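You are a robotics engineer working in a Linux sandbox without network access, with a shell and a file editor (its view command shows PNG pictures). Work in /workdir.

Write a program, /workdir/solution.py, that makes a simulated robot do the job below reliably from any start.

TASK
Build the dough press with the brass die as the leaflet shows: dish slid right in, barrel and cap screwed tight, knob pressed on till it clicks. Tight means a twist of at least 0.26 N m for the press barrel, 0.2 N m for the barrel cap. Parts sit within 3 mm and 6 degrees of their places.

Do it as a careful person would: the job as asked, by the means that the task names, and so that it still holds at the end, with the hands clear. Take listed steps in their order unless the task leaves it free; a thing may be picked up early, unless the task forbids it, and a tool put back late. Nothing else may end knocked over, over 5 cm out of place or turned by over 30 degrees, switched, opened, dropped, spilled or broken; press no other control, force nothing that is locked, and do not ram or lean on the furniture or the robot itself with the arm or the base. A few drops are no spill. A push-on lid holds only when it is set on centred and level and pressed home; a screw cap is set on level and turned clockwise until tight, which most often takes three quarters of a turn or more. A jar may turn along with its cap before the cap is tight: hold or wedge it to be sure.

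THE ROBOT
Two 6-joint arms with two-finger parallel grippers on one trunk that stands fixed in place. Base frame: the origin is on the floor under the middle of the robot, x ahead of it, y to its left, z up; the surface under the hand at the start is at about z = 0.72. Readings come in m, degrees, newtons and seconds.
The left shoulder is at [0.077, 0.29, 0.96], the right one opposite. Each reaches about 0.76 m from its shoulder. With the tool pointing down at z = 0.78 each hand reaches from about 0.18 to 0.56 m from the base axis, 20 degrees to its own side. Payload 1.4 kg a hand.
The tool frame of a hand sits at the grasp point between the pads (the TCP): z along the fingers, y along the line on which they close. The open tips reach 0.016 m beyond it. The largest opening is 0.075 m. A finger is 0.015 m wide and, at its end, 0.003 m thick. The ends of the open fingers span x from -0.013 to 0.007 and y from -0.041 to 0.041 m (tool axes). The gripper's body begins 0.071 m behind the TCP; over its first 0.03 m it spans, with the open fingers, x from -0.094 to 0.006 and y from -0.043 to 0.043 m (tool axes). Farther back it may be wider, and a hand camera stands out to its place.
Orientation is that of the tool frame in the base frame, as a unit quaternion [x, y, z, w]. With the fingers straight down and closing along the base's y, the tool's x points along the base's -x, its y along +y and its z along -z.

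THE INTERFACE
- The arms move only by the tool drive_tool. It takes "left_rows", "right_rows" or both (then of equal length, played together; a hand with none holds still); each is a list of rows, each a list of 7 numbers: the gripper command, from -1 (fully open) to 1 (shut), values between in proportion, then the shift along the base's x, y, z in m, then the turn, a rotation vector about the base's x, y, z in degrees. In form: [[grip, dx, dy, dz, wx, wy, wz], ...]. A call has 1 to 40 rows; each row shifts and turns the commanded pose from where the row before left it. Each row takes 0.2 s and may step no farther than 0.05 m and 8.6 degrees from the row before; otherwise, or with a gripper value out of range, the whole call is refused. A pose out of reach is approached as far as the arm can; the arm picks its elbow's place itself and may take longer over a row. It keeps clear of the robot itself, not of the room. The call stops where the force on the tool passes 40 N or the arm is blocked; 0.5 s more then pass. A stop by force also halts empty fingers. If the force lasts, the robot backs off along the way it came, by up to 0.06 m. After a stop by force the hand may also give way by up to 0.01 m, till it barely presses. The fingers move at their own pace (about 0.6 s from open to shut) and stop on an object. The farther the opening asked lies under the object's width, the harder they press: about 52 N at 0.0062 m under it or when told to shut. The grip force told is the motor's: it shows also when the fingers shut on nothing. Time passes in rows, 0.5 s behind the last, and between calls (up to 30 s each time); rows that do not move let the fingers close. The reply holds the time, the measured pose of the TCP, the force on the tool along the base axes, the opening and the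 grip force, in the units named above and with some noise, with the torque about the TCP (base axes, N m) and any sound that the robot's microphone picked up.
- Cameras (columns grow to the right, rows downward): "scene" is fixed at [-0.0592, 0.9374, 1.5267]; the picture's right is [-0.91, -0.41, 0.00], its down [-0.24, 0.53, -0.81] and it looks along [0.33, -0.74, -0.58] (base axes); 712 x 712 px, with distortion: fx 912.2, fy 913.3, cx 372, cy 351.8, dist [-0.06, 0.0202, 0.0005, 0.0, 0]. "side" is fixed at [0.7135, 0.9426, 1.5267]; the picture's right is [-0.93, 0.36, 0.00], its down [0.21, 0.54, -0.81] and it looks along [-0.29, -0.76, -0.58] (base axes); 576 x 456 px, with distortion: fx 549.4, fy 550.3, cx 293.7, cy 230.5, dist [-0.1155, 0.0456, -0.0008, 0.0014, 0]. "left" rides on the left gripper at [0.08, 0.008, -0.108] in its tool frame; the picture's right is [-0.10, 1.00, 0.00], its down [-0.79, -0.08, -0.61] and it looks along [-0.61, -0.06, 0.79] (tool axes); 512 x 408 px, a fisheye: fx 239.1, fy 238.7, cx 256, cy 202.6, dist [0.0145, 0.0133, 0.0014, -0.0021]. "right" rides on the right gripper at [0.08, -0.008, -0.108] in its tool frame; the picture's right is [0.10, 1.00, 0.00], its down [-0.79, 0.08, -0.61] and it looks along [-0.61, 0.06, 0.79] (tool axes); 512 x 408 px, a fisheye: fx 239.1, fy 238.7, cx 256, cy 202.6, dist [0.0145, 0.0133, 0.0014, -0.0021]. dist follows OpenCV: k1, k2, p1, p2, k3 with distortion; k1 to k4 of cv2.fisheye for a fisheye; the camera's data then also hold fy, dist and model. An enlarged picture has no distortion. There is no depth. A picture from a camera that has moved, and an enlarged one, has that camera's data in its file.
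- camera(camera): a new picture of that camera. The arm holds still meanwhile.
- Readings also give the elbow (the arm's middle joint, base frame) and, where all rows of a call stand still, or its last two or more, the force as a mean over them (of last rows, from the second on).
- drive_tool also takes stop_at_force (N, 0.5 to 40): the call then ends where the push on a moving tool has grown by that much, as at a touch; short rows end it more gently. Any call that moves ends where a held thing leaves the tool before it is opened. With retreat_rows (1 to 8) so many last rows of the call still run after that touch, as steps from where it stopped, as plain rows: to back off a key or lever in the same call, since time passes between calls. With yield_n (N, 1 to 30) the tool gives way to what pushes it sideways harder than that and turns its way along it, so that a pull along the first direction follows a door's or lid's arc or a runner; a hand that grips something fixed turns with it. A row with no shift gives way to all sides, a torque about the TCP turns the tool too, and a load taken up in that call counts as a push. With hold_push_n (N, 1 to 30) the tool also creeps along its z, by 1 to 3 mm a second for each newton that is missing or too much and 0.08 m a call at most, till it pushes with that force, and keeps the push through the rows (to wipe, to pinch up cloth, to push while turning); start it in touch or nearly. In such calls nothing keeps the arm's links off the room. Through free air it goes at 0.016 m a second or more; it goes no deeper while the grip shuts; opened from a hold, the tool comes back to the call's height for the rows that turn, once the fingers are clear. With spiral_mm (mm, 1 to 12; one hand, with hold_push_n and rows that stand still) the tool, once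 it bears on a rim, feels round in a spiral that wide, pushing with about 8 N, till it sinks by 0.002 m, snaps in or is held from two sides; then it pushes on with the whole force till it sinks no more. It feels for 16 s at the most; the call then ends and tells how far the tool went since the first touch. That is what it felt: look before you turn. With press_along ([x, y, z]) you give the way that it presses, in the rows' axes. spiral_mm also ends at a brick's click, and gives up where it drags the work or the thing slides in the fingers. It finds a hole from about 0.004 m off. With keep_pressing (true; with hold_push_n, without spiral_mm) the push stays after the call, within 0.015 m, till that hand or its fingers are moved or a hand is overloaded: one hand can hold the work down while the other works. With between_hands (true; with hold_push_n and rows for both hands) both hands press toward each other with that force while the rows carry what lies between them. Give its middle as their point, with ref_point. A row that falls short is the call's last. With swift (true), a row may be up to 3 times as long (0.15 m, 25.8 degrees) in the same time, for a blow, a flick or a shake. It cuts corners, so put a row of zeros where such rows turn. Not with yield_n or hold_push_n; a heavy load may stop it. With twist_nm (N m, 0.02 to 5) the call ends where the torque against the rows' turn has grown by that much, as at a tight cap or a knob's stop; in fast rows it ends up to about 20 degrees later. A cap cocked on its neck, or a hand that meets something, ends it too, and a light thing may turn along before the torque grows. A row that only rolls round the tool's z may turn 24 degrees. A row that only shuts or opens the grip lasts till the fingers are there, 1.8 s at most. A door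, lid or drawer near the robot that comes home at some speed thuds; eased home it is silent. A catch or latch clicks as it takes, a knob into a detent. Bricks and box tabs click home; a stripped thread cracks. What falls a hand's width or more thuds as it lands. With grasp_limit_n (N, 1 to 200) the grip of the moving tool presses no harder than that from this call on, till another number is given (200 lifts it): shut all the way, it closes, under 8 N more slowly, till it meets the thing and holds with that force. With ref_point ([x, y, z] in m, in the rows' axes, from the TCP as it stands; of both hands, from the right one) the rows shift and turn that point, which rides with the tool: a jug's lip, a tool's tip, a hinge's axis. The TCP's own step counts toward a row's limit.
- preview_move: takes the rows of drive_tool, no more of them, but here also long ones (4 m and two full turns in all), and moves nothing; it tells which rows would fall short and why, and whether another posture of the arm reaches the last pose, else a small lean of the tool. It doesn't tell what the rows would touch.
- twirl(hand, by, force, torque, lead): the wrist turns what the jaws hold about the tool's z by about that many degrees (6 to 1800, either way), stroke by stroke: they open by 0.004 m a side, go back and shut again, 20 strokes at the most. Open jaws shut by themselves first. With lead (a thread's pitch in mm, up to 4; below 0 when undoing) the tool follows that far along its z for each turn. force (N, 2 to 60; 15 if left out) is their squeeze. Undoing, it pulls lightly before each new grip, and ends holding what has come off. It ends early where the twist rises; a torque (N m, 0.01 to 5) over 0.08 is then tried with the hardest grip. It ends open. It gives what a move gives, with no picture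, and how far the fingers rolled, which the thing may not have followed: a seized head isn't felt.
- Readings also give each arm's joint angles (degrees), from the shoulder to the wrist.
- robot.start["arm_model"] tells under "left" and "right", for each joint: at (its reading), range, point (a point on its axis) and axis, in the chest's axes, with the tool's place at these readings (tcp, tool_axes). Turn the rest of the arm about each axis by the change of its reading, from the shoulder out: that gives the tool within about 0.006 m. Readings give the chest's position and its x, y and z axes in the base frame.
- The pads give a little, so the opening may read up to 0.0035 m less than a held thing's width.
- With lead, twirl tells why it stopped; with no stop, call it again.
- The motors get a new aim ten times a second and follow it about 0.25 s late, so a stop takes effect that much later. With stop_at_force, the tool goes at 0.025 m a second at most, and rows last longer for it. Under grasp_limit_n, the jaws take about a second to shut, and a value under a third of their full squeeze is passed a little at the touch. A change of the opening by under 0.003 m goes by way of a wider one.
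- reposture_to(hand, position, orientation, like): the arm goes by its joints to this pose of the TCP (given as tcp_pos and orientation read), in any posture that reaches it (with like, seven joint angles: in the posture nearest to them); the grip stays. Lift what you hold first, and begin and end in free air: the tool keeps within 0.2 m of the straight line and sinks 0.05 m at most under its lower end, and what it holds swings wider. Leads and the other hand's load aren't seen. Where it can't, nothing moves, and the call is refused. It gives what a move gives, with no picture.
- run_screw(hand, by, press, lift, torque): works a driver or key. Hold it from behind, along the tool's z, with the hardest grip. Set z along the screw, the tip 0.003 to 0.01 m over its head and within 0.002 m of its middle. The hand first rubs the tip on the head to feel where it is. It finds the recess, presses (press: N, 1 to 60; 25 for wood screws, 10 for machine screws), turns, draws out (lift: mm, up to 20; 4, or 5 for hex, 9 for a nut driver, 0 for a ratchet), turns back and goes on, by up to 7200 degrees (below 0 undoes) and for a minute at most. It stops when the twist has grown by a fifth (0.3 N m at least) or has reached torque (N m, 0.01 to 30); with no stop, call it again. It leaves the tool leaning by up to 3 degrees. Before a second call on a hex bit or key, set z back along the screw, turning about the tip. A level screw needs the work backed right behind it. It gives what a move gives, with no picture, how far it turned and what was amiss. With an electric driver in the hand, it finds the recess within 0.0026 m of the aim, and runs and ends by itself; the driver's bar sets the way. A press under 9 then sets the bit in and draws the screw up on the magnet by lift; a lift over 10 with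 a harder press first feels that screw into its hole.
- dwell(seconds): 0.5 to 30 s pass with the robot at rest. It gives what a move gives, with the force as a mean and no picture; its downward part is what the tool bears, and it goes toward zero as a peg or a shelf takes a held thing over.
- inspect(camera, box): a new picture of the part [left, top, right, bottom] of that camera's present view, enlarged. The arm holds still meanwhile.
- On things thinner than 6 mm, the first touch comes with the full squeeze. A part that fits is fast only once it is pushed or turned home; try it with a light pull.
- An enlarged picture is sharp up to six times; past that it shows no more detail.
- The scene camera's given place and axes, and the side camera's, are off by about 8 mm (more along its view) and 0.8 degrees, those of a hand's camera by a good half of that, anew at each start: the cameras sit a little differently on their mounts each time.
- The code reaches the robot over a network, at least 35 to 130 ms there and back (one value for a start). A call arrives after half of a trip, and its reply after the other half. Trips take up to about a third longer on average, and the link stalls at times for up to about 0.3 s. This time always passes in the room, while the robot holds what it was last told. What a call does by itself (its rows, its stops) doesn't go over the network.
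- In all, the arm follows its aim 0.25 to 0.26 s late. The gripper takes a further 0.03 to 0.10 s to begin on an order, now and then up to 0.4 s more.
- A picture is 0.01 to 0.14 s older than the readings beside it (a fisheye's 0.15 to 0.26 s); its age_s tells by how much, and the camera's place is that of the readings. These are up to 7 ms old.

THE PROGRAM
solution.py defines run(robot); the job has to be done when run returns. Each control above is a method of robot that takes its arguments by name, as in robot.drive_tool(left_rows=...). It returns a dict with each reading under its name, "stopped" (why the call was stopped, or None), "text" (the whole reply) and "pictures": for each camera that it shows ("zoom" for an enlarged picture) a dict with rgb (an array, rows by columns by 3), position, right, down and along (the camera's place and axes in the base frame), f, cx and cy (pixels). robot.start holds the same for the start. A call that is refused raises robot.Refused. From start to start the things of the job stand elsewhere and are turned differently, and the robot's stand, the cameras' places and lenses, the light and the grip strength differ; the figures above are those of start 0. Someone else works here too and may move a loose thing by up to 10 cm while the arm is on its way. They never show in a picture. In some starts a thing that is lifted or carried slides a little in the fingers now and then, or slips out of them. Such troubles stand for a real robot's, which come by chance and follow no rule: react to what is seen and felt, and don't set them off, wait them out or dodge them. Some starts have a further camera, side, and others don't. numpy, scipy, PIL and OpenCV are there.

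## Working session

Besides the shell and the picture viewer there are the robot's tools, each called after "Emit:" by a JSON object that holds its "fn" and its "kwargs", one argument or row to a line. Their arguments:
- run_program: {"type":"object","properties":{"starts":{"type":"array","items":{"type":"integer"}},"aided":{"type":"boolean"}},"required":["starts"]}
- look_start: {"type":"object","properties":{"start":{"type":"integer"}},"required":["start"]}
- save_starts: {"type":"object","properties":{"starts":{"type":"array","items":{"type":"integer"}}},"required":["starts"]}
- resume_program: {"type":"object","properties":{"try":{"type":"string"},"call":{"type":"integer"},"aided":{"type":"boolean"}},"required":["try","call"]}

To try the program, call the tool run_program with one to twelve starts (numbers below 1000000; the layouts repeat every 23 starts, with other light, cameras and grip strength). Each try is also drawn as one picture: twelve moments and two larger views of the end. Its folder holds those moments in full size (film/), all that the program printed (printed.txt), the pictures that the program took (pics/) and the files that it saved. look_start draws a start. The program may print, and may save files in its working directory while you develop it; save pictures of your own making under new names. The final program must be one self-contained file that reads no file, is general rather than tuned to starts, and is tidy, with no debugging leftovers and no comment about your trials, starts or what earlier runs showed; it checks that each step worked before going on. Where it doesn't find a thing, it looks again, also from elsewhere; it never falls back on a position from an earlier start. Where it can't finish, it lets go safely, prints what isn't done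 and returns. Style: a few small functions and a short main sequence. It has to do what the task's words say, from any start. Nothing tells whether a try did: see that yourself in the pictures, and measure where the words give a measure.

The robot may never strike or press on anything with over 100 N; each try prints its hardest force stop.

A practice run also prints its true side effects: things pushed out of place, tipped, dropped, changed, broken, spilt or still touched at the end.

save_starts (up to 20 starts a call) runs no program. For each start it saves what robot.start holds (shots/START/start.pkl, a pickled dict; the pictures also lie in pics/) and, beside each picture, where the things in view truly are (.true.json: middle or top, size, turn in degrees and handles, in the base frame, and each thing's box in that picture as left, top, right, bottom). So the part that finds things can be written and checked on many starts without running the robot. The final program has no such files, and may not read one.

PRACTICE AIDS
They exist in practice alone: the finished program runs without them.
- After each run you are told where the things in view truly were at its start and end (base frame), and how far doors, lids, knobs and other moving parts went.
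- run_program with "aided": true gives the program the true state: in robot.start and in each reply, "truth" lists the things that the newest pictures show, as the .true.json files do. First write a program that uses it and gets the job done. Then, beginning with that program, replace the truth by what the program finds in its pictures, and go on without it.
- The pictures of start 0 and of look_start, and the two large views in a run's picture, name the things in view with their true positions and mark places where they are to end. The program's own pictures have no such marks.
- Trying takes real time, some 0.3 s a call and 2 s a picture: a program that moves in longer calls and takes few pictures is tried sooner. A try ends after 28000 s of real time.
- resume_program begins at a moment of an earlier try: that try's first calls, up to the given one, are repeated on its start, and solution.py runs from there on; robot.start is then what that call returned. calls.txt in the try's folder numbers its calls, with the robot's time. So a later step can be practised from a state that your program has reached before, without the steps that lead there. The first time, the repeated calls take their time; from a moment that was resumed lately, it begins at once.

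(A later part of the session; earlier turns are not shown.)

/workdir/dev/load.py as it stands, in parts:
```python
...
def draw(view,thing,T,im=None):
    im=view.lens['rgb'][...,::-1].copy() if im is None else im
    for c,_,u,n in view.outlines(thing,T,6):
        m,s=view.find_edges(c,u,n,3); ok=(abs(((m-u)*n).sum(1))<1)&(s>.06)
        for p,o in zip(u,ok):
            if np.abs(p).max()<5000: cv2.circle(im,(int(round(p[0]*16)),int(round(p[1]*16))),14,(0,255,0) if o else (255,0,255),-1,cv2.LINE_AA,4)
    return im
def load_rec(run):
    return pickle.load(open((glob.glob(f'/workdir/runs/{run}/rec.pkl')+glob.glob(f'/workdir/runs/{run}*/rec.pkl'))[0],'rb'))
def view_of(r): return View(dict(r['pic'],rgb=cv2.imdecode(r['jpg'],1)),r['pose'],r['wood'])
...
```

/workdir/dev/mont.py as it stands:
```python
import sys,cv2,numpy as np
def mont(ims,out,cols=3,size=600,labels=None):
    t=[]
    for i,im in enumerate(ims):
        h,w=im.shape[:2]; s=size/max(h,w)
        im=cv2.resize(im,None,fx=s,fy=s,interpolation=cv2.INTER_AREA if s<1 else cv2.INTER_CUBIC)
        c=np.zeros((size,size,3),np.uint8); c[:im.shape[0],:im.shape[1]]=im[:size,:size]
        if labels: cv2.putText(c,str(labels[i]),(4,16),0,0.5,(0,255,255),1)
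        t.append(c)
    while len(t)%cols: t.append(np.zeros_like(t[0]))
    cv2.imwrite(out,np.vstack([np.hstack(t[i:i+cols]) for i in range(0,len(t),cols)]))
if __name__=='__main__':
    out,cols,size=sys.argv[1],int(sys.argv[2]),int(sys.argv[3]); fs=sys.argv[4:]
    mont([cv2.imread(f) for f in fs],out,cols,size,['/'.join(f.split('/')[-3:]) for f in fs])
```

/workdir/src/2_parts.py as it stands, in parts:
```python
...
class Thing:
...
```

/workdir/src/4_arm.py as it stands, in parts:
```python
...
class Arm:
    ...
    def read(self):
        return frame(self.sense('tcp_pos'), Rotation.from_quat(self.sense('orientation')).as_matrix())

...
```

```bash
cd /workdir && cat > dev/bad.py <<'E'
# bad.py out cols size run:idx ...   (or list: bad.py list RUNPREFIX threshold)
exec(open('/workdir/dev/load.py').read())
if sys.argv[1]=='list':
    for d in sorted(glob.glob(f'/workdir/runs/{sys.argv[2]}*')):
        R=load_rec(os.path.basename(d)); print(d.split('start')[1],' '.join(f"{i}:{f['name'][:3]}{f['out'][1]*100:.0f}" for i,r in enumerate(R) for f in r['fits'] if not r['tag'].startswith(('survey','calib')) and f['out'][1]<float(sys.argv[3])))
    sys.exit()
ims=[];lab=[];C={}
for a in sys.argv[5:]:
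    k,i=a.split(':'); R=C.setdefault(k,None) or load_rec(f'{sys.argv[4]}_start{k}'); C[k]=R; r=R[int(i)]
    v=view_of(r); im=v.lens['rgb'][...,::-1].copy()
    for f in r['fits']:
        v.clear=np.unpackbits(f['clear'])[:v.clear.size].reshape(v.clear.shape).astype(np.float32); draw(v,Thing(*f['thing']),f['out'][0],im)
    ims.append(im); lab.append(f"{a} #{r['call']} {r['tag'][:10]} "+' '.join(f"{f['name'][:3]} {f['out'][1]:.2f}" for f in r['fits']))
mont(ims,sys.argv[1],int(sys.argv[2]),int(sys.argv[3]),lab)
E
python3 dev/bad.py list 016 0.56
```

```text
1 31:dis53 34:dis48 38:dis56 41:dis45 44:pre32 51:pre43 57:dis55
2 41:dis54 60:plu42 61:plu26 72:pre16
3 37:dis52 38:dis54 54:bar10 55:bar23 56:bar22 90:bar29 124:bar28
4 36:dis56 37:dis55 49:die35 52:die37 55:die35 58:die38
5 39:dis53 40:dis56 41:dis48 42:dis43 43:dis41 44:dis34 54:dis53 56:dis52 57:dis51 87:plu24 90:plu21 91:plu11 96:plu30 100:plu23 104:plu22
6 34:dis52 35:dis37 37:dis48 39:dis56 40:dis50 71:cap13 75:cap19 109:cap21 143:cap19
7 42:dis55 63:pre47
8 36:dis47 59:plu19
```

```bash
cd /workdir && python3 dev/bad.py /tmp/a.png 4 480 016 3:54 4:49 5:87 8:59 6:35 5:43 1:41 7:63 7:69 7:70 7:72 4:47
```

```text
(no output)
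```

View /tmp/a.png

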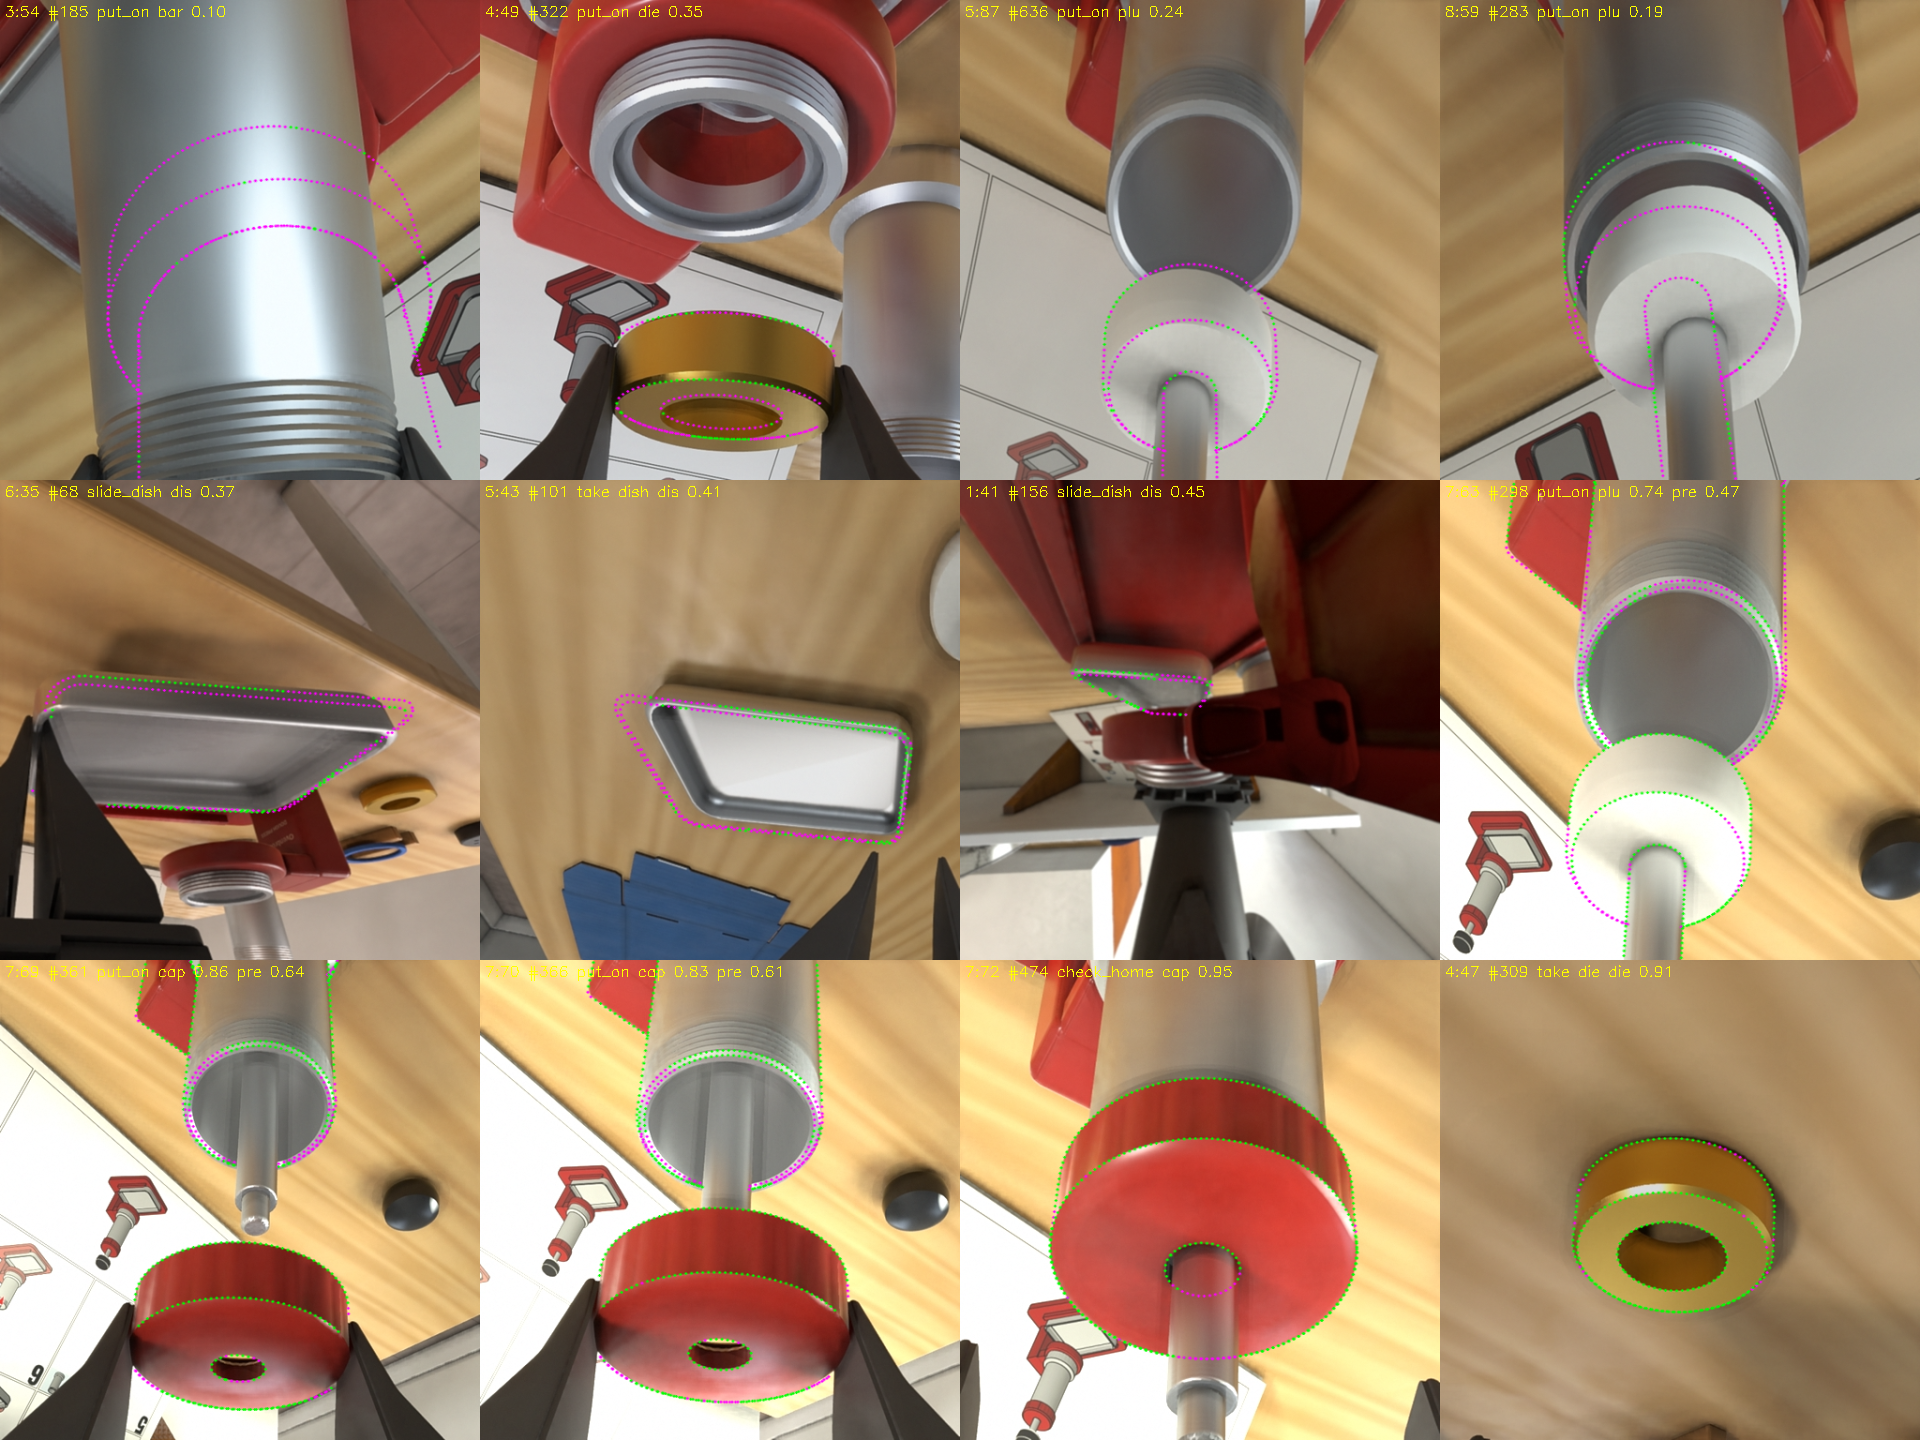

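```bash
cd /workdir && python3 dev/sq.py 016_start3 "take barrel>grasp_limit" 12 -v | cut -c1-140;  python3 -c "
import pickle;R=pickle.load(open('/workdir/runs/016_start3/rec.pkl','rb'));print(R[54]['truth']['barrel'])"; echo; python3 dev/sq.py 016_start2 "screw barrel>let_go" 9 -v | cut -c1-170; python3 dev/sq.py 016_start2 "screw barrel" 2|cut -c1-100;  echo; python3 dev/sq.py 016_start1 "plan_dish" 14 | cut -c1-150
```

```text
#182 l n3 {grasp_limit_n: 50} p [484,175,777] F [0.1,-0.2,0.5] T [-0.06,-0.05,0.01] gap 46.4 49.9
#183 l n6 p [477,178,791] F [0.4,-0.2,-2.6] T [-0.03,0.01,0.05] gap 46.4 50.1
== put_on
#184 l n12 p [452,37,910] F [-2.1,1.8,-1.4] T [0.07,0.05,0.03] gap 46.1 48.9
pic 54 barrel 0.10 moved [0.7 4.9 -0.9 -2.4 0.8 0] err [24.4 -8.9 56]
TROUBLE the barrel does not sit in the fingers as it should
== clear_hands
== set_down
#186 l n12 p [496,169,815] F [-0.3,0.0,2.1] T [0.03,0.09,-0.01] gap 45.6 47.0 h39.2[13.3 -12.6]
#187 l n6 p [491,176,812] F [-1.7,-0.3,0.6] T [-0.06,-0.02,0.0] gap 45.6 47.5 h34.0[5.5 -2.1]
#188 l n4 p [483,180,807] F [-0.3,-0.7,-0.2] T [-0.07,-0.07,0.0] gap 45.4 46.6 h29.1[-3.2 2.8]
#189 l n3 p [483,180,807] F [-1.4,-0.4,-0.3] T [0.02,0.01,0.03] gap 45.4 46.2 h28.7[-3.5 2.7]
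{'name': 'press barrel', 'centre': [0.429, 0.042, 0.855], 'size': [0.058, 0.058, 0.108], 'yaw': 61.0, 'tilt': 29, 'foot_top_z': [0.793, 0.917], 'call': 185, 'held': True}

== let_go
#257 l n2 p [423,7,861] F [-1.3,-0.4,-0.3] T [0.02,0.02,0.01] gap 59.6 0.0 head pan,tilt: [0.9,62.6]
#258 l n9 p [420,16,905] F [0.0,-0.8,-0.6] T [0.01,-0.02,0.03] gap 59.6 0.1 head pan,tilt: [0.9,62.6]
== check_home barrel
pic 59 barrel 0.94 moved [0.5 1.5 0.3 -0.2 -0.2 0] err [0.3 1.4 0.3] |sta [421,4,762] y-103 t0 |bar [426,3,850] y134 t0
CHECKPOINT barrel call 259
== plan_round plunger; cost plunger 1.1; -> ['left', 'lean 30 yaw -51', (12.94)]
== take plunger
MOVED stand [0.42, 0.00, 0.76] -103.0 @ 259 -> [0.40, -0.07, 0.77] -71.0 tilt 18 @ 260
== screw barrel
== plan_strokes barrel; cost barrel 2.4; -> [20, (12.32), (-87.67)]

== plan_dish; cost dish 32.5; -> ('right', array([0.04, -0.02, 0.03]), (-0.08, -0.03, 0.02))
== take dish
pic 31 dish 0.53 moved [-2.6 2.2 -1 -0.7 0.8 -0.7] err [-5.4 -1.3 -1]
pic 32 dish 0.60 moved [0.5 1.4 0.3 -0.4 0.4 -0.8] err [-4.9 0.1 -0.8]
== slide_dish (-0.08, -0.03, 0.02)
pic 33 dish 0.67 moved [0.4 -0.7 -0.6 -0.8 0.9 -0.8] err [-1.4 -1.1 1.8]
pic 33 press 0.74 moved [-1.6 1 1.6 -0.1 1.3 1.1]
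pic 34 dish 0.48 moved [0.5 1.1 0 2 -0.9 0.1] err [0.9 2.6 2.4]
pic 34 press 0.72 moved [-2 3.3 1.4 0.4 1.3 -0.6]; L12.7
pic 35 dish 0.73 moved [1.1 -0.5 -0.8 0 -0.3 -0.6] err [4 -0.2 -0.7]
pic 35 press 0.80 moved [1.4 -0.1 0.5 0.1 0.3 -0.5]; L9.4
pic 36 dish 0.75 moved [1.2 0 -0.7 0.4 -0.6 0] err [5.2 -2.7 -0.6]
pic 36 press 0.82 moved [1.4 -1.5 0.3 0.1 0.2 -1]; L19.2
pic 37 dish 0.68 moved [1 0 -0.5 0.2 -0.4 -0.1] err [5.3 -1.5 0.3]
```

```bash
cd /workdir && wc -l src/*.py dev/*.py && cat src/1_geometry.py src/2_parts.py
```

```text
   122 src/1_geometry.py
   126 src/2_parts.py
   145 src/3_vision.py
   152 src/4_arm.py
   185 src/5_bench.py
   181 src/6_find.py
   253 src/7_steps.py
    14 dev/bad.py
    67 dev/base0.py
    31 dev/common.py
   110 dev/dbg.py
    45 dev/dims.py
    69 dev/dims2.py
    51 dev/e1.py
    18 dev/e2.py
    25 dev/e3.py
    40 dev/e4.py
    16 dev/e5.py
    12 dev/e6.py
    10 dev/e7.py
    20 dev/e8.py
     9 dev/ed.py
    38 dev/errmodel.py
    36 dev/errmodel2.py
    44 dev/fit0.py
    33 dev/load.py
    13 dev/meas.py
    14 dev/mont.py
    10 dev/plans.py
    20 dev/posefit.py
    11 dev/show.py
     8 dev/showlog.py
    24 dev/sq.py
    32 dev/standfit.py
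    16 dev/t.py
    19 dev/tips.py
    41 dev/tips2.py
    89 dev/vis.py
  2149 total
"""Builds the dough press: dish, brass die, gasket, barrel, plunger, cap and knob, in that order.

The arms' readings are a few degrees off, so each arm is first calibrated by looking at the stand
and at its own fingertips. Every part is then measured in the hand camera before it is gripped, while
it is held over its place, and after it has been let go. Poses are 4 x 4 matrices in metres; shapes
are written in millimetres, with z counted from a thing's underside.
"""
from dataclasses import dataclass
from itertools import islice, product

import cv2
import numpy as np
from numpy.linalg import inv, norm
from scipy.ndimage import gaussian_filter1d
from scipy.optimize import least_squares
from scipy.spatial.transform import Rotation

MM = 0.001
TABLE = 0.72
UP = np.array([0.0, 0.0, 1.0])


class Trouble(Exception):
    """A step did not work."""


# ---------------------------------------------------------------- geometry

def turn(vector):
    return Rotation.from_rotvec(vector).as_matrix()


def spin(degrees):
    return turn(UP * np.radians(degrees))


def frame(position=(0, 0, 0), rotation=np.eye(3)):
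    pose = np.eye(4)
    pose[:3, :3], pose[:3, 3] = rotation, position
    return pose


def apply(pose, points):
    return points @ pose[:3, :3].T + pose[:3, 3]


def shifted(pose, shift):
    return frame(pose[:3, 3] + shift, pose[:3, :3])


def nudged(pose, step):
    """The pose shifted by step[:3] and turned about its own origin by step[3:]."""
    return frame(pose[:3, 3] + step[:3], turn(step[3:]) @ pose[:3, :3])


def offset(pose, base):
    """The step that nudges base to pose."""
    return np.r_[pose[:3, 3] - base[:3, 3], Rotation.from_matrix(pose[:3, :3] @ base[:3, :3].T).as_rotvec()]


def swung(pose, point, rotation):
    return frame(point - rotation @ point, rotation) @ pose


def heading(vector):
    return np.degrees(np.arctan2(vector[1], vector[0]))


def tilt(pose):
    return np.degrees(np.arccos(min(pose[2, 2], 1)))


def unit(vector):
    return vector / norm(vector)


def ramp(value, low, high):
    return np.clip((value - low) / (high - low), 0, 1)


def tool(yaw, lean):
    """Fingers pointing down, leaned forward towards the heading yaw, closing on a level line."""
    return spin(yaw) @ turn([0, -np.radians(lean), 0]) @ np.diag([-1.0, 1.0, -1.0])


def along(path, pace, turning=6):
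    """Poses along the path, at most pace metres and turning degrees apart."""
    poses = path[:1]
    for start, goal in zip(path, path[1:]):
        step = offset(goal, start)
        count = int(np.ceil(max(norm(step[:3]) / pace, np.degrees(norm(step[3:])) / turning) - 1e-6))
        poses += [nudged(start, step * (k + 1) / count) for k in range(count)]
    return poses


def lathe(*profile, size=(0, 0), y=0, count=72):
    """Points on level circles (radius, z); size stretches them into rounded rectangles."""
    angles = (np.arange(count) + 0.5) * 2 * np.pi / count
    ring = np.c_[np.cos(angles), np.sin(angles), np.zeros(count)]
    return np.vstack([ring * r + np.sign(ring) * [*size, 0] + [0, y, z] for r, z in profile]) * MM


def solid(radius, bottom, top, size=(0, 0), x=0, y=0):
    """An upright cylinder, or with size an upright box with rounded corners."""
    return np.array([x, y, (bottom + top) / 2, *size, (top - bottom) / 2, radius]) * MM


def surface(part):
    """Points on a solid's side."""
    x, y, z, *size, half, radius = part / MM
    rings = [lathe((radius, z + k * half), size=size, y=y, count=16) + [x * MM, 0, 0] for k in (-1, 0, 1)]
    return np.vstack([ring + k * (np.roll(ring, 1, 0) - ring) for ring in rings for k in (0, 0.33, 0.67)])


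def distance(points, pose, solids):
    """How far each point lies outside the solids, which stand at pose."""
    solids = np.array(solids)
    out = abs(apply(inv(pose), points)[..., None, :] - solids[:, :3]) - solids[:, 3:6]
    side, end = norm(out[..., :2].clip(0), axis=-1) - solids[:, 6], out[..., 2]
    return (np.hypot(side.clip(0), end.clip(0)) + np.maximum(side, end).clip(None, 0)).min(-1)


# ---------------------------------------------------------------- the things

@dataclass
class Thing:
    solids: list            # its bulk
    edges: list             # (points, colour): outlines that show more of the colour inside than outside
    patches: list = ()      # (points, colour): what it shows from afar
    yaws: range = range(1)  # the turns in which it looks different
    width: float = 0        # between the pads
    tip: float = 0          # height of the fingertips when it is gripped
    squeeze: float = 50
    rim: float = 0          # height over the table at which it meets the press,
    rest: float = 0         # at which it lies loose on it,
    seat: float = 0         # and at which it ends
    play: float = 0         # how far over its rest it may seem to lie


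def patch(colour, *profile):
    return lathe(*profile, count=16), colour


def rows(colour, across, *profile):
    return np.array([(x, y, z) for y in across for x, z in profile]) * MM, colour


PLATE, PAN = (46, 66), (27, 52)
THINGS = {
    'stand': Thing(
        [solid(14, 0, 12, PLATE, y=-5), solid(3, 12, 20, (0, 52), 41.5, -16), solid(3, 12, 20, (0, 52), -41.5, -16),
         solid(3, 12, 73, (18.5, 8), y=56), solid(3, 62, 73, (18.5, 25), y=25), solid(33.8, 62, 74.5), solid(25, 75, 84)],
        [(lathe((11.5, 0), (14, 2.5), (14, 9.5), (13.3, 11.3), (11.5, 12), size=PLATE, y=-5), 'red'),
         (lathe((3, 10), (3, 72.3), size=(18.5, 8.1), y=56.3), 'red'),
         (lathe((33.1, 62.1), (34.1, 63.1), (34.1, 73.4)), 'red'),
         (lathe((25.15, 75.8), (25.15, 83.9), (24.2, 85)), '-red'), (lathe((24.2, 85)), 'any')],
        [patch('red', (50, 12)), patch('red', (30, 75)), patch('grey', (22, 84)), patch('-red', (112, 12))],
        range(0, 360, 15)),
    'dish': Thing(
        [solid(10.5, 0, 17.5, PAN)],
        [(lathe((10.5, 16.5), (10.1, 17.65), (9.25, 18), size=PAN), 'grey'), (lathe((8.4, 17.8), size=PAN), 'any')],
        [patch('grey', (12, 17), (32, 17)), patch('wood', (72, 14)), patch('wood', (80, 14))],
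        range(0, 180, 15), width=2.5, tip=9.5, rim=20, rest=12, seat=12),
    'die': Thing(
        [solid(20, 0, 11)],
        [(lathe((20, 1), (20, 11), (19, 12)), 'brass'), (lathe((19, 12)), 'any'), (lathe((11, 12)), 'any')],
        [patch('brass', (15, 12)), patch('-brass', (27, 8)), patch('wood', (33, 4))],
        width=40, tip=3.5, squeeze=25, rim=85, rest=82, seat=82, play=2),
    'gasket': Thing(
        [solid(25, 0, 4)], [(lathe((25, 0), (25, 4)), 'blue'), (lathe((21.65, 4)), 'any')],
        [patch('blue', (23, 3)), patch('-blue', (13, 3)), patch('-blue', (32, 3))],
        width=50, tip=-0.5, squeeze=20, rim=94, rest=85, seat=85, play=3),
    'barrel': Thing(
        [solid(29, 0, 15), solid(23.6, 0, 107.5)],
        [(lathe((29, 15)), 'light'), (lathe((23.65, 19)), '-light'), (lathe((29, 0.3), (29, 15)), 'any'),
         (lathe((23.65, 19), (23.65, 107), (23, 108)), 'any'), (lathe((21.7, 108)), '-light'), (lathe((23, 108)), 'any')],
        [patch('grey', (26, 17)), patch('grey', (10, 108), (21, 108)), patch('wood', (35, 0)), patch('wood', (44, 0))],
        width=47.3, tip=45, rim=94, rest=82, seat=76, play=2),
    'plunger': Thing(
        [solid(19.8, 0, 13), solid(6, 0, 125), solid(4, 0, 135)],
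        [(lathe((19.3, 0), (19.9, 0.5), (19.9, 12), (18.6, 14)), 'grey'), (lathe((18.6, 14)), 'any'),
         (lathe((6, 14), (6, 125)), 'any'), (lathe((4, 125), (4, 134), (3, 135)), 'any')],
        [patch('grey', (15, 12)), patch('-dark', (15, 12)), patch('wood', (28, 6)), patch('wood', (36, 6))],
        width=12, tip=98, rim=184, rest=94, seat=94, play=5),
    'cap': Thing(
        [solid(27.3, 0, 15)],
        [(lathe((27.3, 0), (27.3, 14.9), (20, 16.4), (8, 17)), 'red'), (lathe((27.3, 14.85)), 'any'),
         (lathe((6.7, 16.7)), 'any')],
        [patch('red', (13, 17), (23, 15)), patch('wood', (36, 8))],
        width=55, tip=3, rim=229, rest=180, seat=173.5, play=2.5),
    'knob': Thing(
        [solid(20, 0, 17)],
        [(lathe((19.7, 17.4)), 'grey'), (lathe((20, 2), (20.9, 8.5), (19.7, 17.4), (12, 22.5), (1, 24)), 'dark')],
        [patch('dark', (8, 22), (16, 16)), patch('wood', (30, 12)), patch('wood', (38, 10))],
        width=42, tip=2.5, rim=229, rest=225, seat=219, play=2.5),
    'noodle die': Thing(
        [solid(20, 0, 11)], [(lathe((20, 1), (20, 11), (19, 12)), 'dark'), (lathe((19, 12)), 'grey')],
        [patch('dark', (7, 12), (16, 12)), patch('wood', (28, 8)), patch('wood', (36, 6))]),
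    'rest': Thing([solid(1, 0, 12, (16, 30))], []),
    'leaflet': Thing(
        [solid(1, 0, 14 * k + 7, (5, 209), x=10 * k + 5) for k in range(19)],
        [rows('grey', (-210, 210), (0, 1), (190, 263))],
        [rows('grey', range(-195, 196, 30), (40, 55), (70, 96)), rows('wood', range(-60, 61, 20), (-20, 0), (-35, 0)),
         rows('grey', range(-60, 61, 20), (15, 21)),
         *(rows('-grey', (225 * side, 235 * side), (20, 28), (40, 55)) for side in (-1, 1))],
        range(-30, 31, 10)),
}
PARTS = ('dish', 'die', 'gasket', 'barrel', 'plunger', 'cap', 'knob')
SCREWED = ('barrel', 'cap')
RAILED = -17.5 * MM     # where the dish's middle ends, along the stand
ROBOT = [solid(1, 0, 890, (300, 455), x=-155), solid(55, 890, 1200, x=60, y=300), solid(55, 890, 1200, x=60, y=-300)]
PAD = np.array([6.3, 0, 16]) * MM   # the pads' lowest corner in the tool frame


def fingertips(opening):
    tip = np.array([[-4.65, 0, 16], [6.3, 0, 16], [6.3, 2.35, 17.2], [6.3, 3.05, 16.5],
                    [-22.9, 0, -6], [6.35, 0, -6], [6.35, 7, -6]]) * MM
    return Thing([], [((tip + [0, opening / 2, 0]) * [1, side, 1], 'dark') for side in (-1, 1)])


def hand_balls(opening):
    """The gripper and its camera as balls (x, y, z, radius) in the tool frame."""
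    balls = [(x, side * (opening / MM / 2 + radius), z, radius)
             for z, back, radius in ((14.5, -5, 1.5), (10, -9, 2), (4, -14, 2.7), (-6, -23, 3.5), (-18, -33, 6),
                                     (-32, -43, 8), (-47, -56, 10), (-64, -94, 12))
             for x in np.linspace(back + radius, 6.3 - radius, 4) for side in (-1, 1)]
    balls += [(x, y, -88, 18) for x in (-76, -44, -12) for y in (-28, 0, 28)]
    balls += [(-43, 0, z, 38) for z in (-125, -165, -205)]
    balls += [(87, 0, -117, 26), (52, 0, -130, 12), (20, 0, -140, 12)]
    return np.array(balls) * MM


def hand_hulls(opening):
    """The corners of each finger and of the gripper's body, which hide things from the camera."""
    finger = np.array([(x, y, z) for z, back, thick in ((17.5, -5, 3), (-6, -23, 7), (-64, -94, 30))
                       for x in (back, 6.5) for y in (0, thick)]) * MM + [0, opening / 2, 0]
    return finger, finger * [1, -1, 1], np.array(list(product((-94, 8), (-62, 62), (-66, -100)))) * MM


def skin(name):
    return np.vstack([surface(part) for part in THINGS[name].solids])


def seat(name):
    """Where a part ends, in the stand's frame."""
    return np.array([0, RAILED * (name == 'dish'), THINGS[name].seat * MM])
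```

```bash
cd /workdir && cat src/3_vision.py src/4_arm.py
```

```text
# ---------------------------------------------------------------- seeing

def wood_colour(rgb):
    pixels = rgb.reshape(-1, 3).astype(np.float32)
    warm, yellow = -np.diff(np.log(pixels + 4)).T
    return np.median(pixels[(warm > 0.05) & (warm < 0.45) & (yellow > 0.28) & (yellow < 0.9) & (pixels[:, 0] > 70)], 0)


def sample(image, pixels):
    return cv2.remap(image, pixels.astype(np.float32), None, cv2.INTER_LINEAR,
                     borderMode=cv2.BORDER_CONSTANT, borderValue=(np.nan,) * 3)


def project(lens, rays):
    """Pixels of points given in the camera's frame."""
    if lens.get('model') == 'fisheye':
        radius = np.hypot(rays[..., 0], rays[..., 1]) + 1e-9
        angle = np.arctan2(radius, rays[..., 2])
        gain = angle * np.polyval([*lens['dist'][::-1], 1], angle ** 2) / radius
    else:
        gain = 1 / np.maximum(rays[..., 2], 1e-3)
    return rays[..., :2] * gain[..., None] * [lens['f'], lens.get('fy', lens['f'])] + [lens['cx'], lens['cy']]


def camera_pose(picture):
    axes = np.c_[picture['right'], picture['down'], picture['along']]
    return frame(picture['position'], Rotation.from_matrix(axes).as_matrix())


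class View:
    """A picture, its camera's pose, and maps of the parts' colours judged against the table's wood."""

    def __init__(self, picture, pose, wood):
        self.lens, self.pose = picture, pose
        self.rgb = picture['rgb'].astype(np.float32)
        self.clear = np.ones(self.rgb.shape[:2], np.float32)
        self.screens = []   # (pose, solids) that may stand in front of what is fitted
        smooth = np.log(cv2.GaussianBlur(self.rgb, (0, 0), 0.7) + 4)
        red, green, blue = np.moveaxis(smooth - np.log(wood + 4), -1, 0)
        warm, yellow, light = red - green, green - blue, smooth.max(2) - np.log(wood[0])
        self.maps = {
            'red': ramp(warm, 0.2, 0.45) * ramp(yellow, 0.35, 0.1),
            'grey': ramp(yellow, -0.12, -0.35) * ramp(warm, 0.1, -0.08),
            'blue': ramp(warm + yellow, -1.0, -1.4),
            'brass': ramp(yellow - warm, 0.12, 0.4),
            'dark': ramp(light, -0.55, -1.0),
            'wood': ramp(abs(warm), 0.25, 0.12) * ramp(abs(yellow), 0.3, 0.15) * ramp(light, -1.2, -0.7),
            'light': blue,
            'any': np.zeros_like(light),
        }

    def colour(self, name):
        return 1 - self.maps[name[1:]] if name[0] == '-' else self.maps[name]

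    def project(self, points):
        return project(self.lens, (points - self.pose[:3, 3]) @ self.pose[:3, :3])

    def cover(self, points):
        """Leaves out what lies behind the hull of these points."""
        hull = cv2.convexHull(self.project(points).clip(-3000, 3000).astype(np.int32))
        cv2.fillConvexPoly(self.clear, hull, 0)

    def shows(self, groups, colour):
        """How much of the colour each group of points shows; hidden points count little."""
        image = np.pad(np.where(self.clear > 0, self.colour(colour), 0.25), 1, constant_values=0.25)
        pixels = (self.project(groups) + 1.5).astype(int).clip(0, np.array(image.shape[::-1]) - 1)
        return image[pixels[..., 1], pixels[..., 0]].mean(-1)

    def outline(self, points, pose, solids, spacing=4):
        """What is visible of the points' outline: spots on it, their pixels, and the outward normals."""
        pixels = self.project(apply(pose, points))
        hull = cv2.convexHull(pixels.astype(np.float32), returnPoints=False)[:, 0]
        hull = np.r_[hull, hull[0]]
        sides = np.diff(pixels[hull], axis=0)
        lengths = norm(sides, axis=1)
        run = np.r_[0, np.cumsum(lengths)]
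        marks = np.arange(0, run[-1], max(spacing, run[-1] / 300))
        side = np.searchsorted(run, marks, side='right') - 1
        share = ((marks - run[side]) / lengths[side])[:, None]
        spots = points[hull[side]] * (1 - share) + points[hull[side + 1]] * share
        pixels, normals = self.project(apply(pose, spots)), sides[side, ::-1] * [1, -1] / lengths[side, None]
        seen = sample(self.clear, pixels[None])[0] > 0.5
        steps = np.linspace(0.1, 0.8, 24)[:, None, None] ** 2
        for screen in [(pose, solids), *self.screens] if solids else ():
            rays = apply(pose, spots[seen]) * (1 - steps) + self.pose[:3, 3] * steps
            seen[seen] = distance(rays, *screen).min(0) > -0.4 * MM
        return spots[seen], pixels[seen], normals[seen]

    def find_edges(self, colour, pixels, normals, reach):
        """The best edge of the colour within reach along each normal, and how distinct it is."""
        steps = np.arange(-reach - 4, reach + 4.1, 0.5)
        across = pixels[:, None] + steps[:, None] * normals[:, None]
        slope = np.nan_to_num(norm(gaussian_filter1d(sample(self.rgb, across), 1.5, axis=1, order=1), axis=2))
        score = slope / (slope + 8) * (1 - 0.5 * (steps / reach) ** 2) * (abs(steps) <= reach)
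        fall = -gaussian_filter1d(sample(self.colour(colour), across), 3, axis=1, order=1, truncate=2.6)
        score *= np.nan_to_num(7.5 * fall).clip(0.5 * (reach < 7), 1)
        rows, best = np.arange(len(score)), score.argmax(1).clip(4, len(steps) - 5)
        strength = score[rows, best]
        best += slope[rows[:, None], best[:, None] + np.arange(-3, 4)].argmax(1) - 3
        before, peak, after = (slope[rows, best + k] for k in (-1, 0, 1))
        fine = np.clip((before - after) / np.minimum(before - 2 * peak + after, -1e-9), -2, 2) / 4
        return pixels + (steps[best] + fine)[:, None] * normals, strength

    def outlines(self, thing, pose, spacing=4):
        outlines = [(colour, *self.outline(points, pose, thing.solids, spacing)) for points, colour in thing.edges]
        return [outline for outline in outlines if len(outline[1])]

    def snap(self, thing, pose, reach):
        """The pose shifted across the picture to where its outlines suit the colours best."""
        span = np.linspace(-reach, reach, 41)
        shifts = np.array(list(product(span, span)))
        score = -norm(shifts, axis=1) / reach
        for colour, _, pixels, normals in self.outlines(thing, pose, 8):
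            soft = cv2.GaussianBlur(self.colour(colour), (0, 0), 2)
            inner, outer = (sample(soft, shifts[:, None] + pixels + side * normals) for side in (-4, 4))
            score += np.nan_to_num(inner - outer).clip(0, 1).sum(1)
        depth = (apply(pose, thing.edges[0][0].mean(0)) - self.pose[:3, 3]) @ self.pose[:3, 2]
        return shifted(pose, self.pose[:3, :2] @ shifts[score.argmax()] * depth / self.lens['f'])

    def fit(self, thing, guess, doubt, reach=40):
        """Fits a thing's outlines, starting from a guess with a doubt for each shift and turn.

        Returns the pose and the share of the visible outlines that was found there.
        """
        pose, prior = self.snap(thing, guess, reach), np.diag(np.array(doubt, float) ** -2)
        for band in (20, 14, 10, 8, 6, 4, 3, 3):
            found = [(spots, normals, *self.find_edges(colour, pixels, normals, band))
                     for colour, spots, pixels, normals in self.outlines(thing, pose)]
            if not found:
                return guess, 0
            spots, normals, marks, strength = map(np.concatenate, zip(*found))
            trust, scale = np.where(strength > 0.06, np.minimum(strength / 0.25, 1), 0), max(band / 8, 0.4)

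            def misses(trial):
                return ((self.project(apply(trial, spots)) - marks) * normals).sum(1)

            for slack in (3, 1, 1, 1):
                miss = misses(pose)
                slopes = np.array([misses(nudged(pose, 1e-5 * axis)) - miss for axis in np.eye(6)]) / 1e-5
                weighted = slopes * trust / (1 + (miss / scale / slack) ** 2) / (4 * scale) ** 2
                pose = nudged(pose, -np.linalg.solve(weighted @ slopes.T + prior,
                                                     weighted @ miss + prior @ offset(pose, guess)))
        return pose, np.sum((abs(misses(pose)) < 1) & (trust > 0)) / max(len(spots), 60)


# ---------------------------------------------------------------- the arms

OPEN = 0.075
STILL = np.zeros(6)
# An arm's errors: six joint offsets, the camera's shift and turn on its mount, the shoulder's sag.
USUAL_ERRORS = np.r_[np.zeros(12), 0.045]
ERROR_SPREAD = np.r_[0.02, [0.04] * 5, 0.003, 0.003, 0.006, [0.007] * 3, 0.04]


class Arm:
    """One arm. Its poses are true ones; the readings' errors are dealt with in here."""

    def __init__(self, robot, side):
        self.robot, self.side, self.state = robot, side, robot.start
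        self.base = np.array([0.06, 0.3 if side == 'left' else -0.3, 0.96])
        self.errors, self.calibrated = USUAL_ERRORS, False
        self.lens = robot.start['pictures'][side]
        self.mount = inv(self.read()) @ camera_pose(self.lens)
        self.wood = wood_colour(self.lens['rgb'])
        self.opening = OPEN
        self.load, self.hold = None, None   # the held thing's name, and its pose in the tool frame
        self.source = None                  # where it was taken from

    def sense(self, name):
        return np.array(self.state[f'{self.side}_{name}'])

    def read(self):
        return frame(self.sense('tcp_pos'), Rotation.from_quat(self.sense('orientation')).as_matrix())

    def posture(self, read):
        """The joints' places and axes for a tool reading, and the slack (in m) to the arm's limits."""
        x, y, z, point = read[:3].T
        wrist = point - 0.1666 * z - 0.0435 * x
        out = unit((wrist - self.base) * [1, 1, 0])
        level = np.array([-out[1], out[0], 0])
        link = unit(z - (z @ level) * level)
        hinge = np.cross(level, link)
        shoulder, forearm_end = self.base + 0.02 * out, wrist - 0.074 * link
        span = forearm_end - shoulder
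        stretch = norm(span)
        bend = np.arccos(np.clip((stretch ** 2 + 0.264 ** 2 - 0.2522 ** 2) / (0.528 * stretch), -1, 1))
        rise = np.arctan2(span @ out, span[2]) - bend
        elbow = shoulder + 0.264 * (np.sin(rise) * out + np.cos(rise) * UP)
        forearm = np.arctan2((forearm_end - elbow) @ out, (forearm_end - elbow)[2])
        pitch = np.degrees(np.pi - np.arctan2(link @ out, -link[2]) - forearm) - 13.8
        roll = np.degrees(np.arctan2(y @ hinge, x @ hinge))
        slack = min(0.512 - stretch, stretch - 0.14, 2 * MM * min(86 - abs(pitch), 114 - abs(roll)))
        return [self.base, shoulder, elbow, forearm_end, wrist, wrist], [UP, level, level, level, hinge, z], slack

    def actual(self, read, errors):
        points, axes, _ = self.posture(read)
        angles = errors[:6].copy()
        angles[1] += errors[12] * (norm((points[4] - self.base)[:2]) - 0.4)
        for point, axis, angle in reversed(list(zip(points, axes, angles))):
            read = swung(read, point, turn(axis * angle))
        return read

    def reading(self, pose, rounds=4):
        """What the arm reads when the tool truly is at the pose."""
        read = pose
        for _ in range(rounds):
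            read = nudged(read, offset(pose, self.actual(read, self.errors)))
        return read

    def pose(self):
        return self.actual(self.read(), self.errors)

    def held(self):
        return self.pose() @ self.hold

    def slack(self, pose):
        return self.posture(self.reading(pose, 1))[2]

    def eye(self, errors):
        return self.mount @ frame(errors[6:9], turn(errors[9:12]))

    def bearing(self, pose):
        return heading(pose[:3, 3] - self.base)

    def balls(self):
        """The hand and what it holds."""
        load = np.pad(apply(self.hold, skin(self.load)), ((0, 0), (0, 1))) if self.load else np.zeros((0, 4))
        return np.vstack([hand_balls(self.opening), load])

    def drive(self, steps, **options):
        """Plays steps (shift, turn) of the readings; tells why it stopped, if it did."""
        grip = 1 if self.load else 1 - 2 * self.opening / OPEN
        rows = [[float(value) for value in (grip, *step[:3], *np.degrees(step[3:]))] for step in steps]
        for first in range(0, len(rows), 40):
            self.state = self.robot.drive_tool(**{f'{self.side}_rows': rows[first:first + 40]}, **options)
            if self.state['stopped']:
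                break
        return self.state['stopped']

    def follow(self, poses, **options):
        """Plays the steps from each of the poses to the next."""
        aims = [self.reading(pose) for pose in poses]
        return self.drive([offset(aim, last) for last, aim in zip(aims, aims[1:])] + [STILL] * 2, **options)

    def move(self, *path, pace=0.012, **options):
        return self.follow(along([self.pose(), *path], pace), **options)

    def settle(self, goal, within=0.7 * MM, tries=4):
        """Takes up what the soft joints fall short by."""
        for _ in range(tries):
            miss = offset(goal, self.pose())
            if norm(miss[:3]) < within and np.degrees(norm(miss[3:])) < 0.6:
                break
            self.move(nudged(self.pose(), 0.8 * miss))

    def lift(self, height):
        self.move(shifted(self.pose(), UP * height), pace=0.008)

    def spread(self, opening):
        self.opening, self.load = min(opening, OPEN), None
        self.drive([STILL] * 2)

    def grip(self, name, hold):
        self.load, self.hold = name, hold
        self.drive([STILL] * 3, grasp_limit_n=THINGS[name].squeeze)
        self.opening = float(self.sense('finger_gap'))
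        self.check_grip()

    def check_grip(self):
        name, gap = self.load, self.sense('finger_gap') / MM
        if not max(THINGS[name].width - 4, 0.4) < gap < THINGS[name].width + 1.5:
            self.spread(open_for(name))
            raise Trouble(f'the {name} is not between the fingers')

    def look(self, points=None, margin=0.015, fingers=False):
        """The whole picture, or an enlarged one of the given points; the hand itself is left out."""
        pose = self.pose() @ self.eye(self.errors)
        if points is None:
            picture = self.robot.camera(camera=self.side)['pictures'][self.side]
        else:
            rays = apply(inv(pose), points)
            pixels, size = project(self.lens, rays), np.array(self.lens['rgb'].shape[1::-1])
            half = np.ptp(pixels, axis=0).max() / 2 + margin * self.lens['f'] / norm(rays, axis=1).min()
            half = np.clip(half, 42, size[1] / 2)
            middle = np.clip((pixels.min(0) + pixels.max(0)) / 2, half, size - half)
            box = [int(value) for value in (*(middle - half), *(middle + half))]
            picture = self.robot.inspect(camera=self.side, box=box)['pictures']['zoom']
        view = View(picture, pose, self.wood)
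        for hull in () if fingers else hand_hulls(float(self.sense('finger_gap'))):
            view.cover(apply(self.pose(), hull))
        return view


def open_for(name):
    return min((THINGS[name].width + 22) * MM, OPEN)
```

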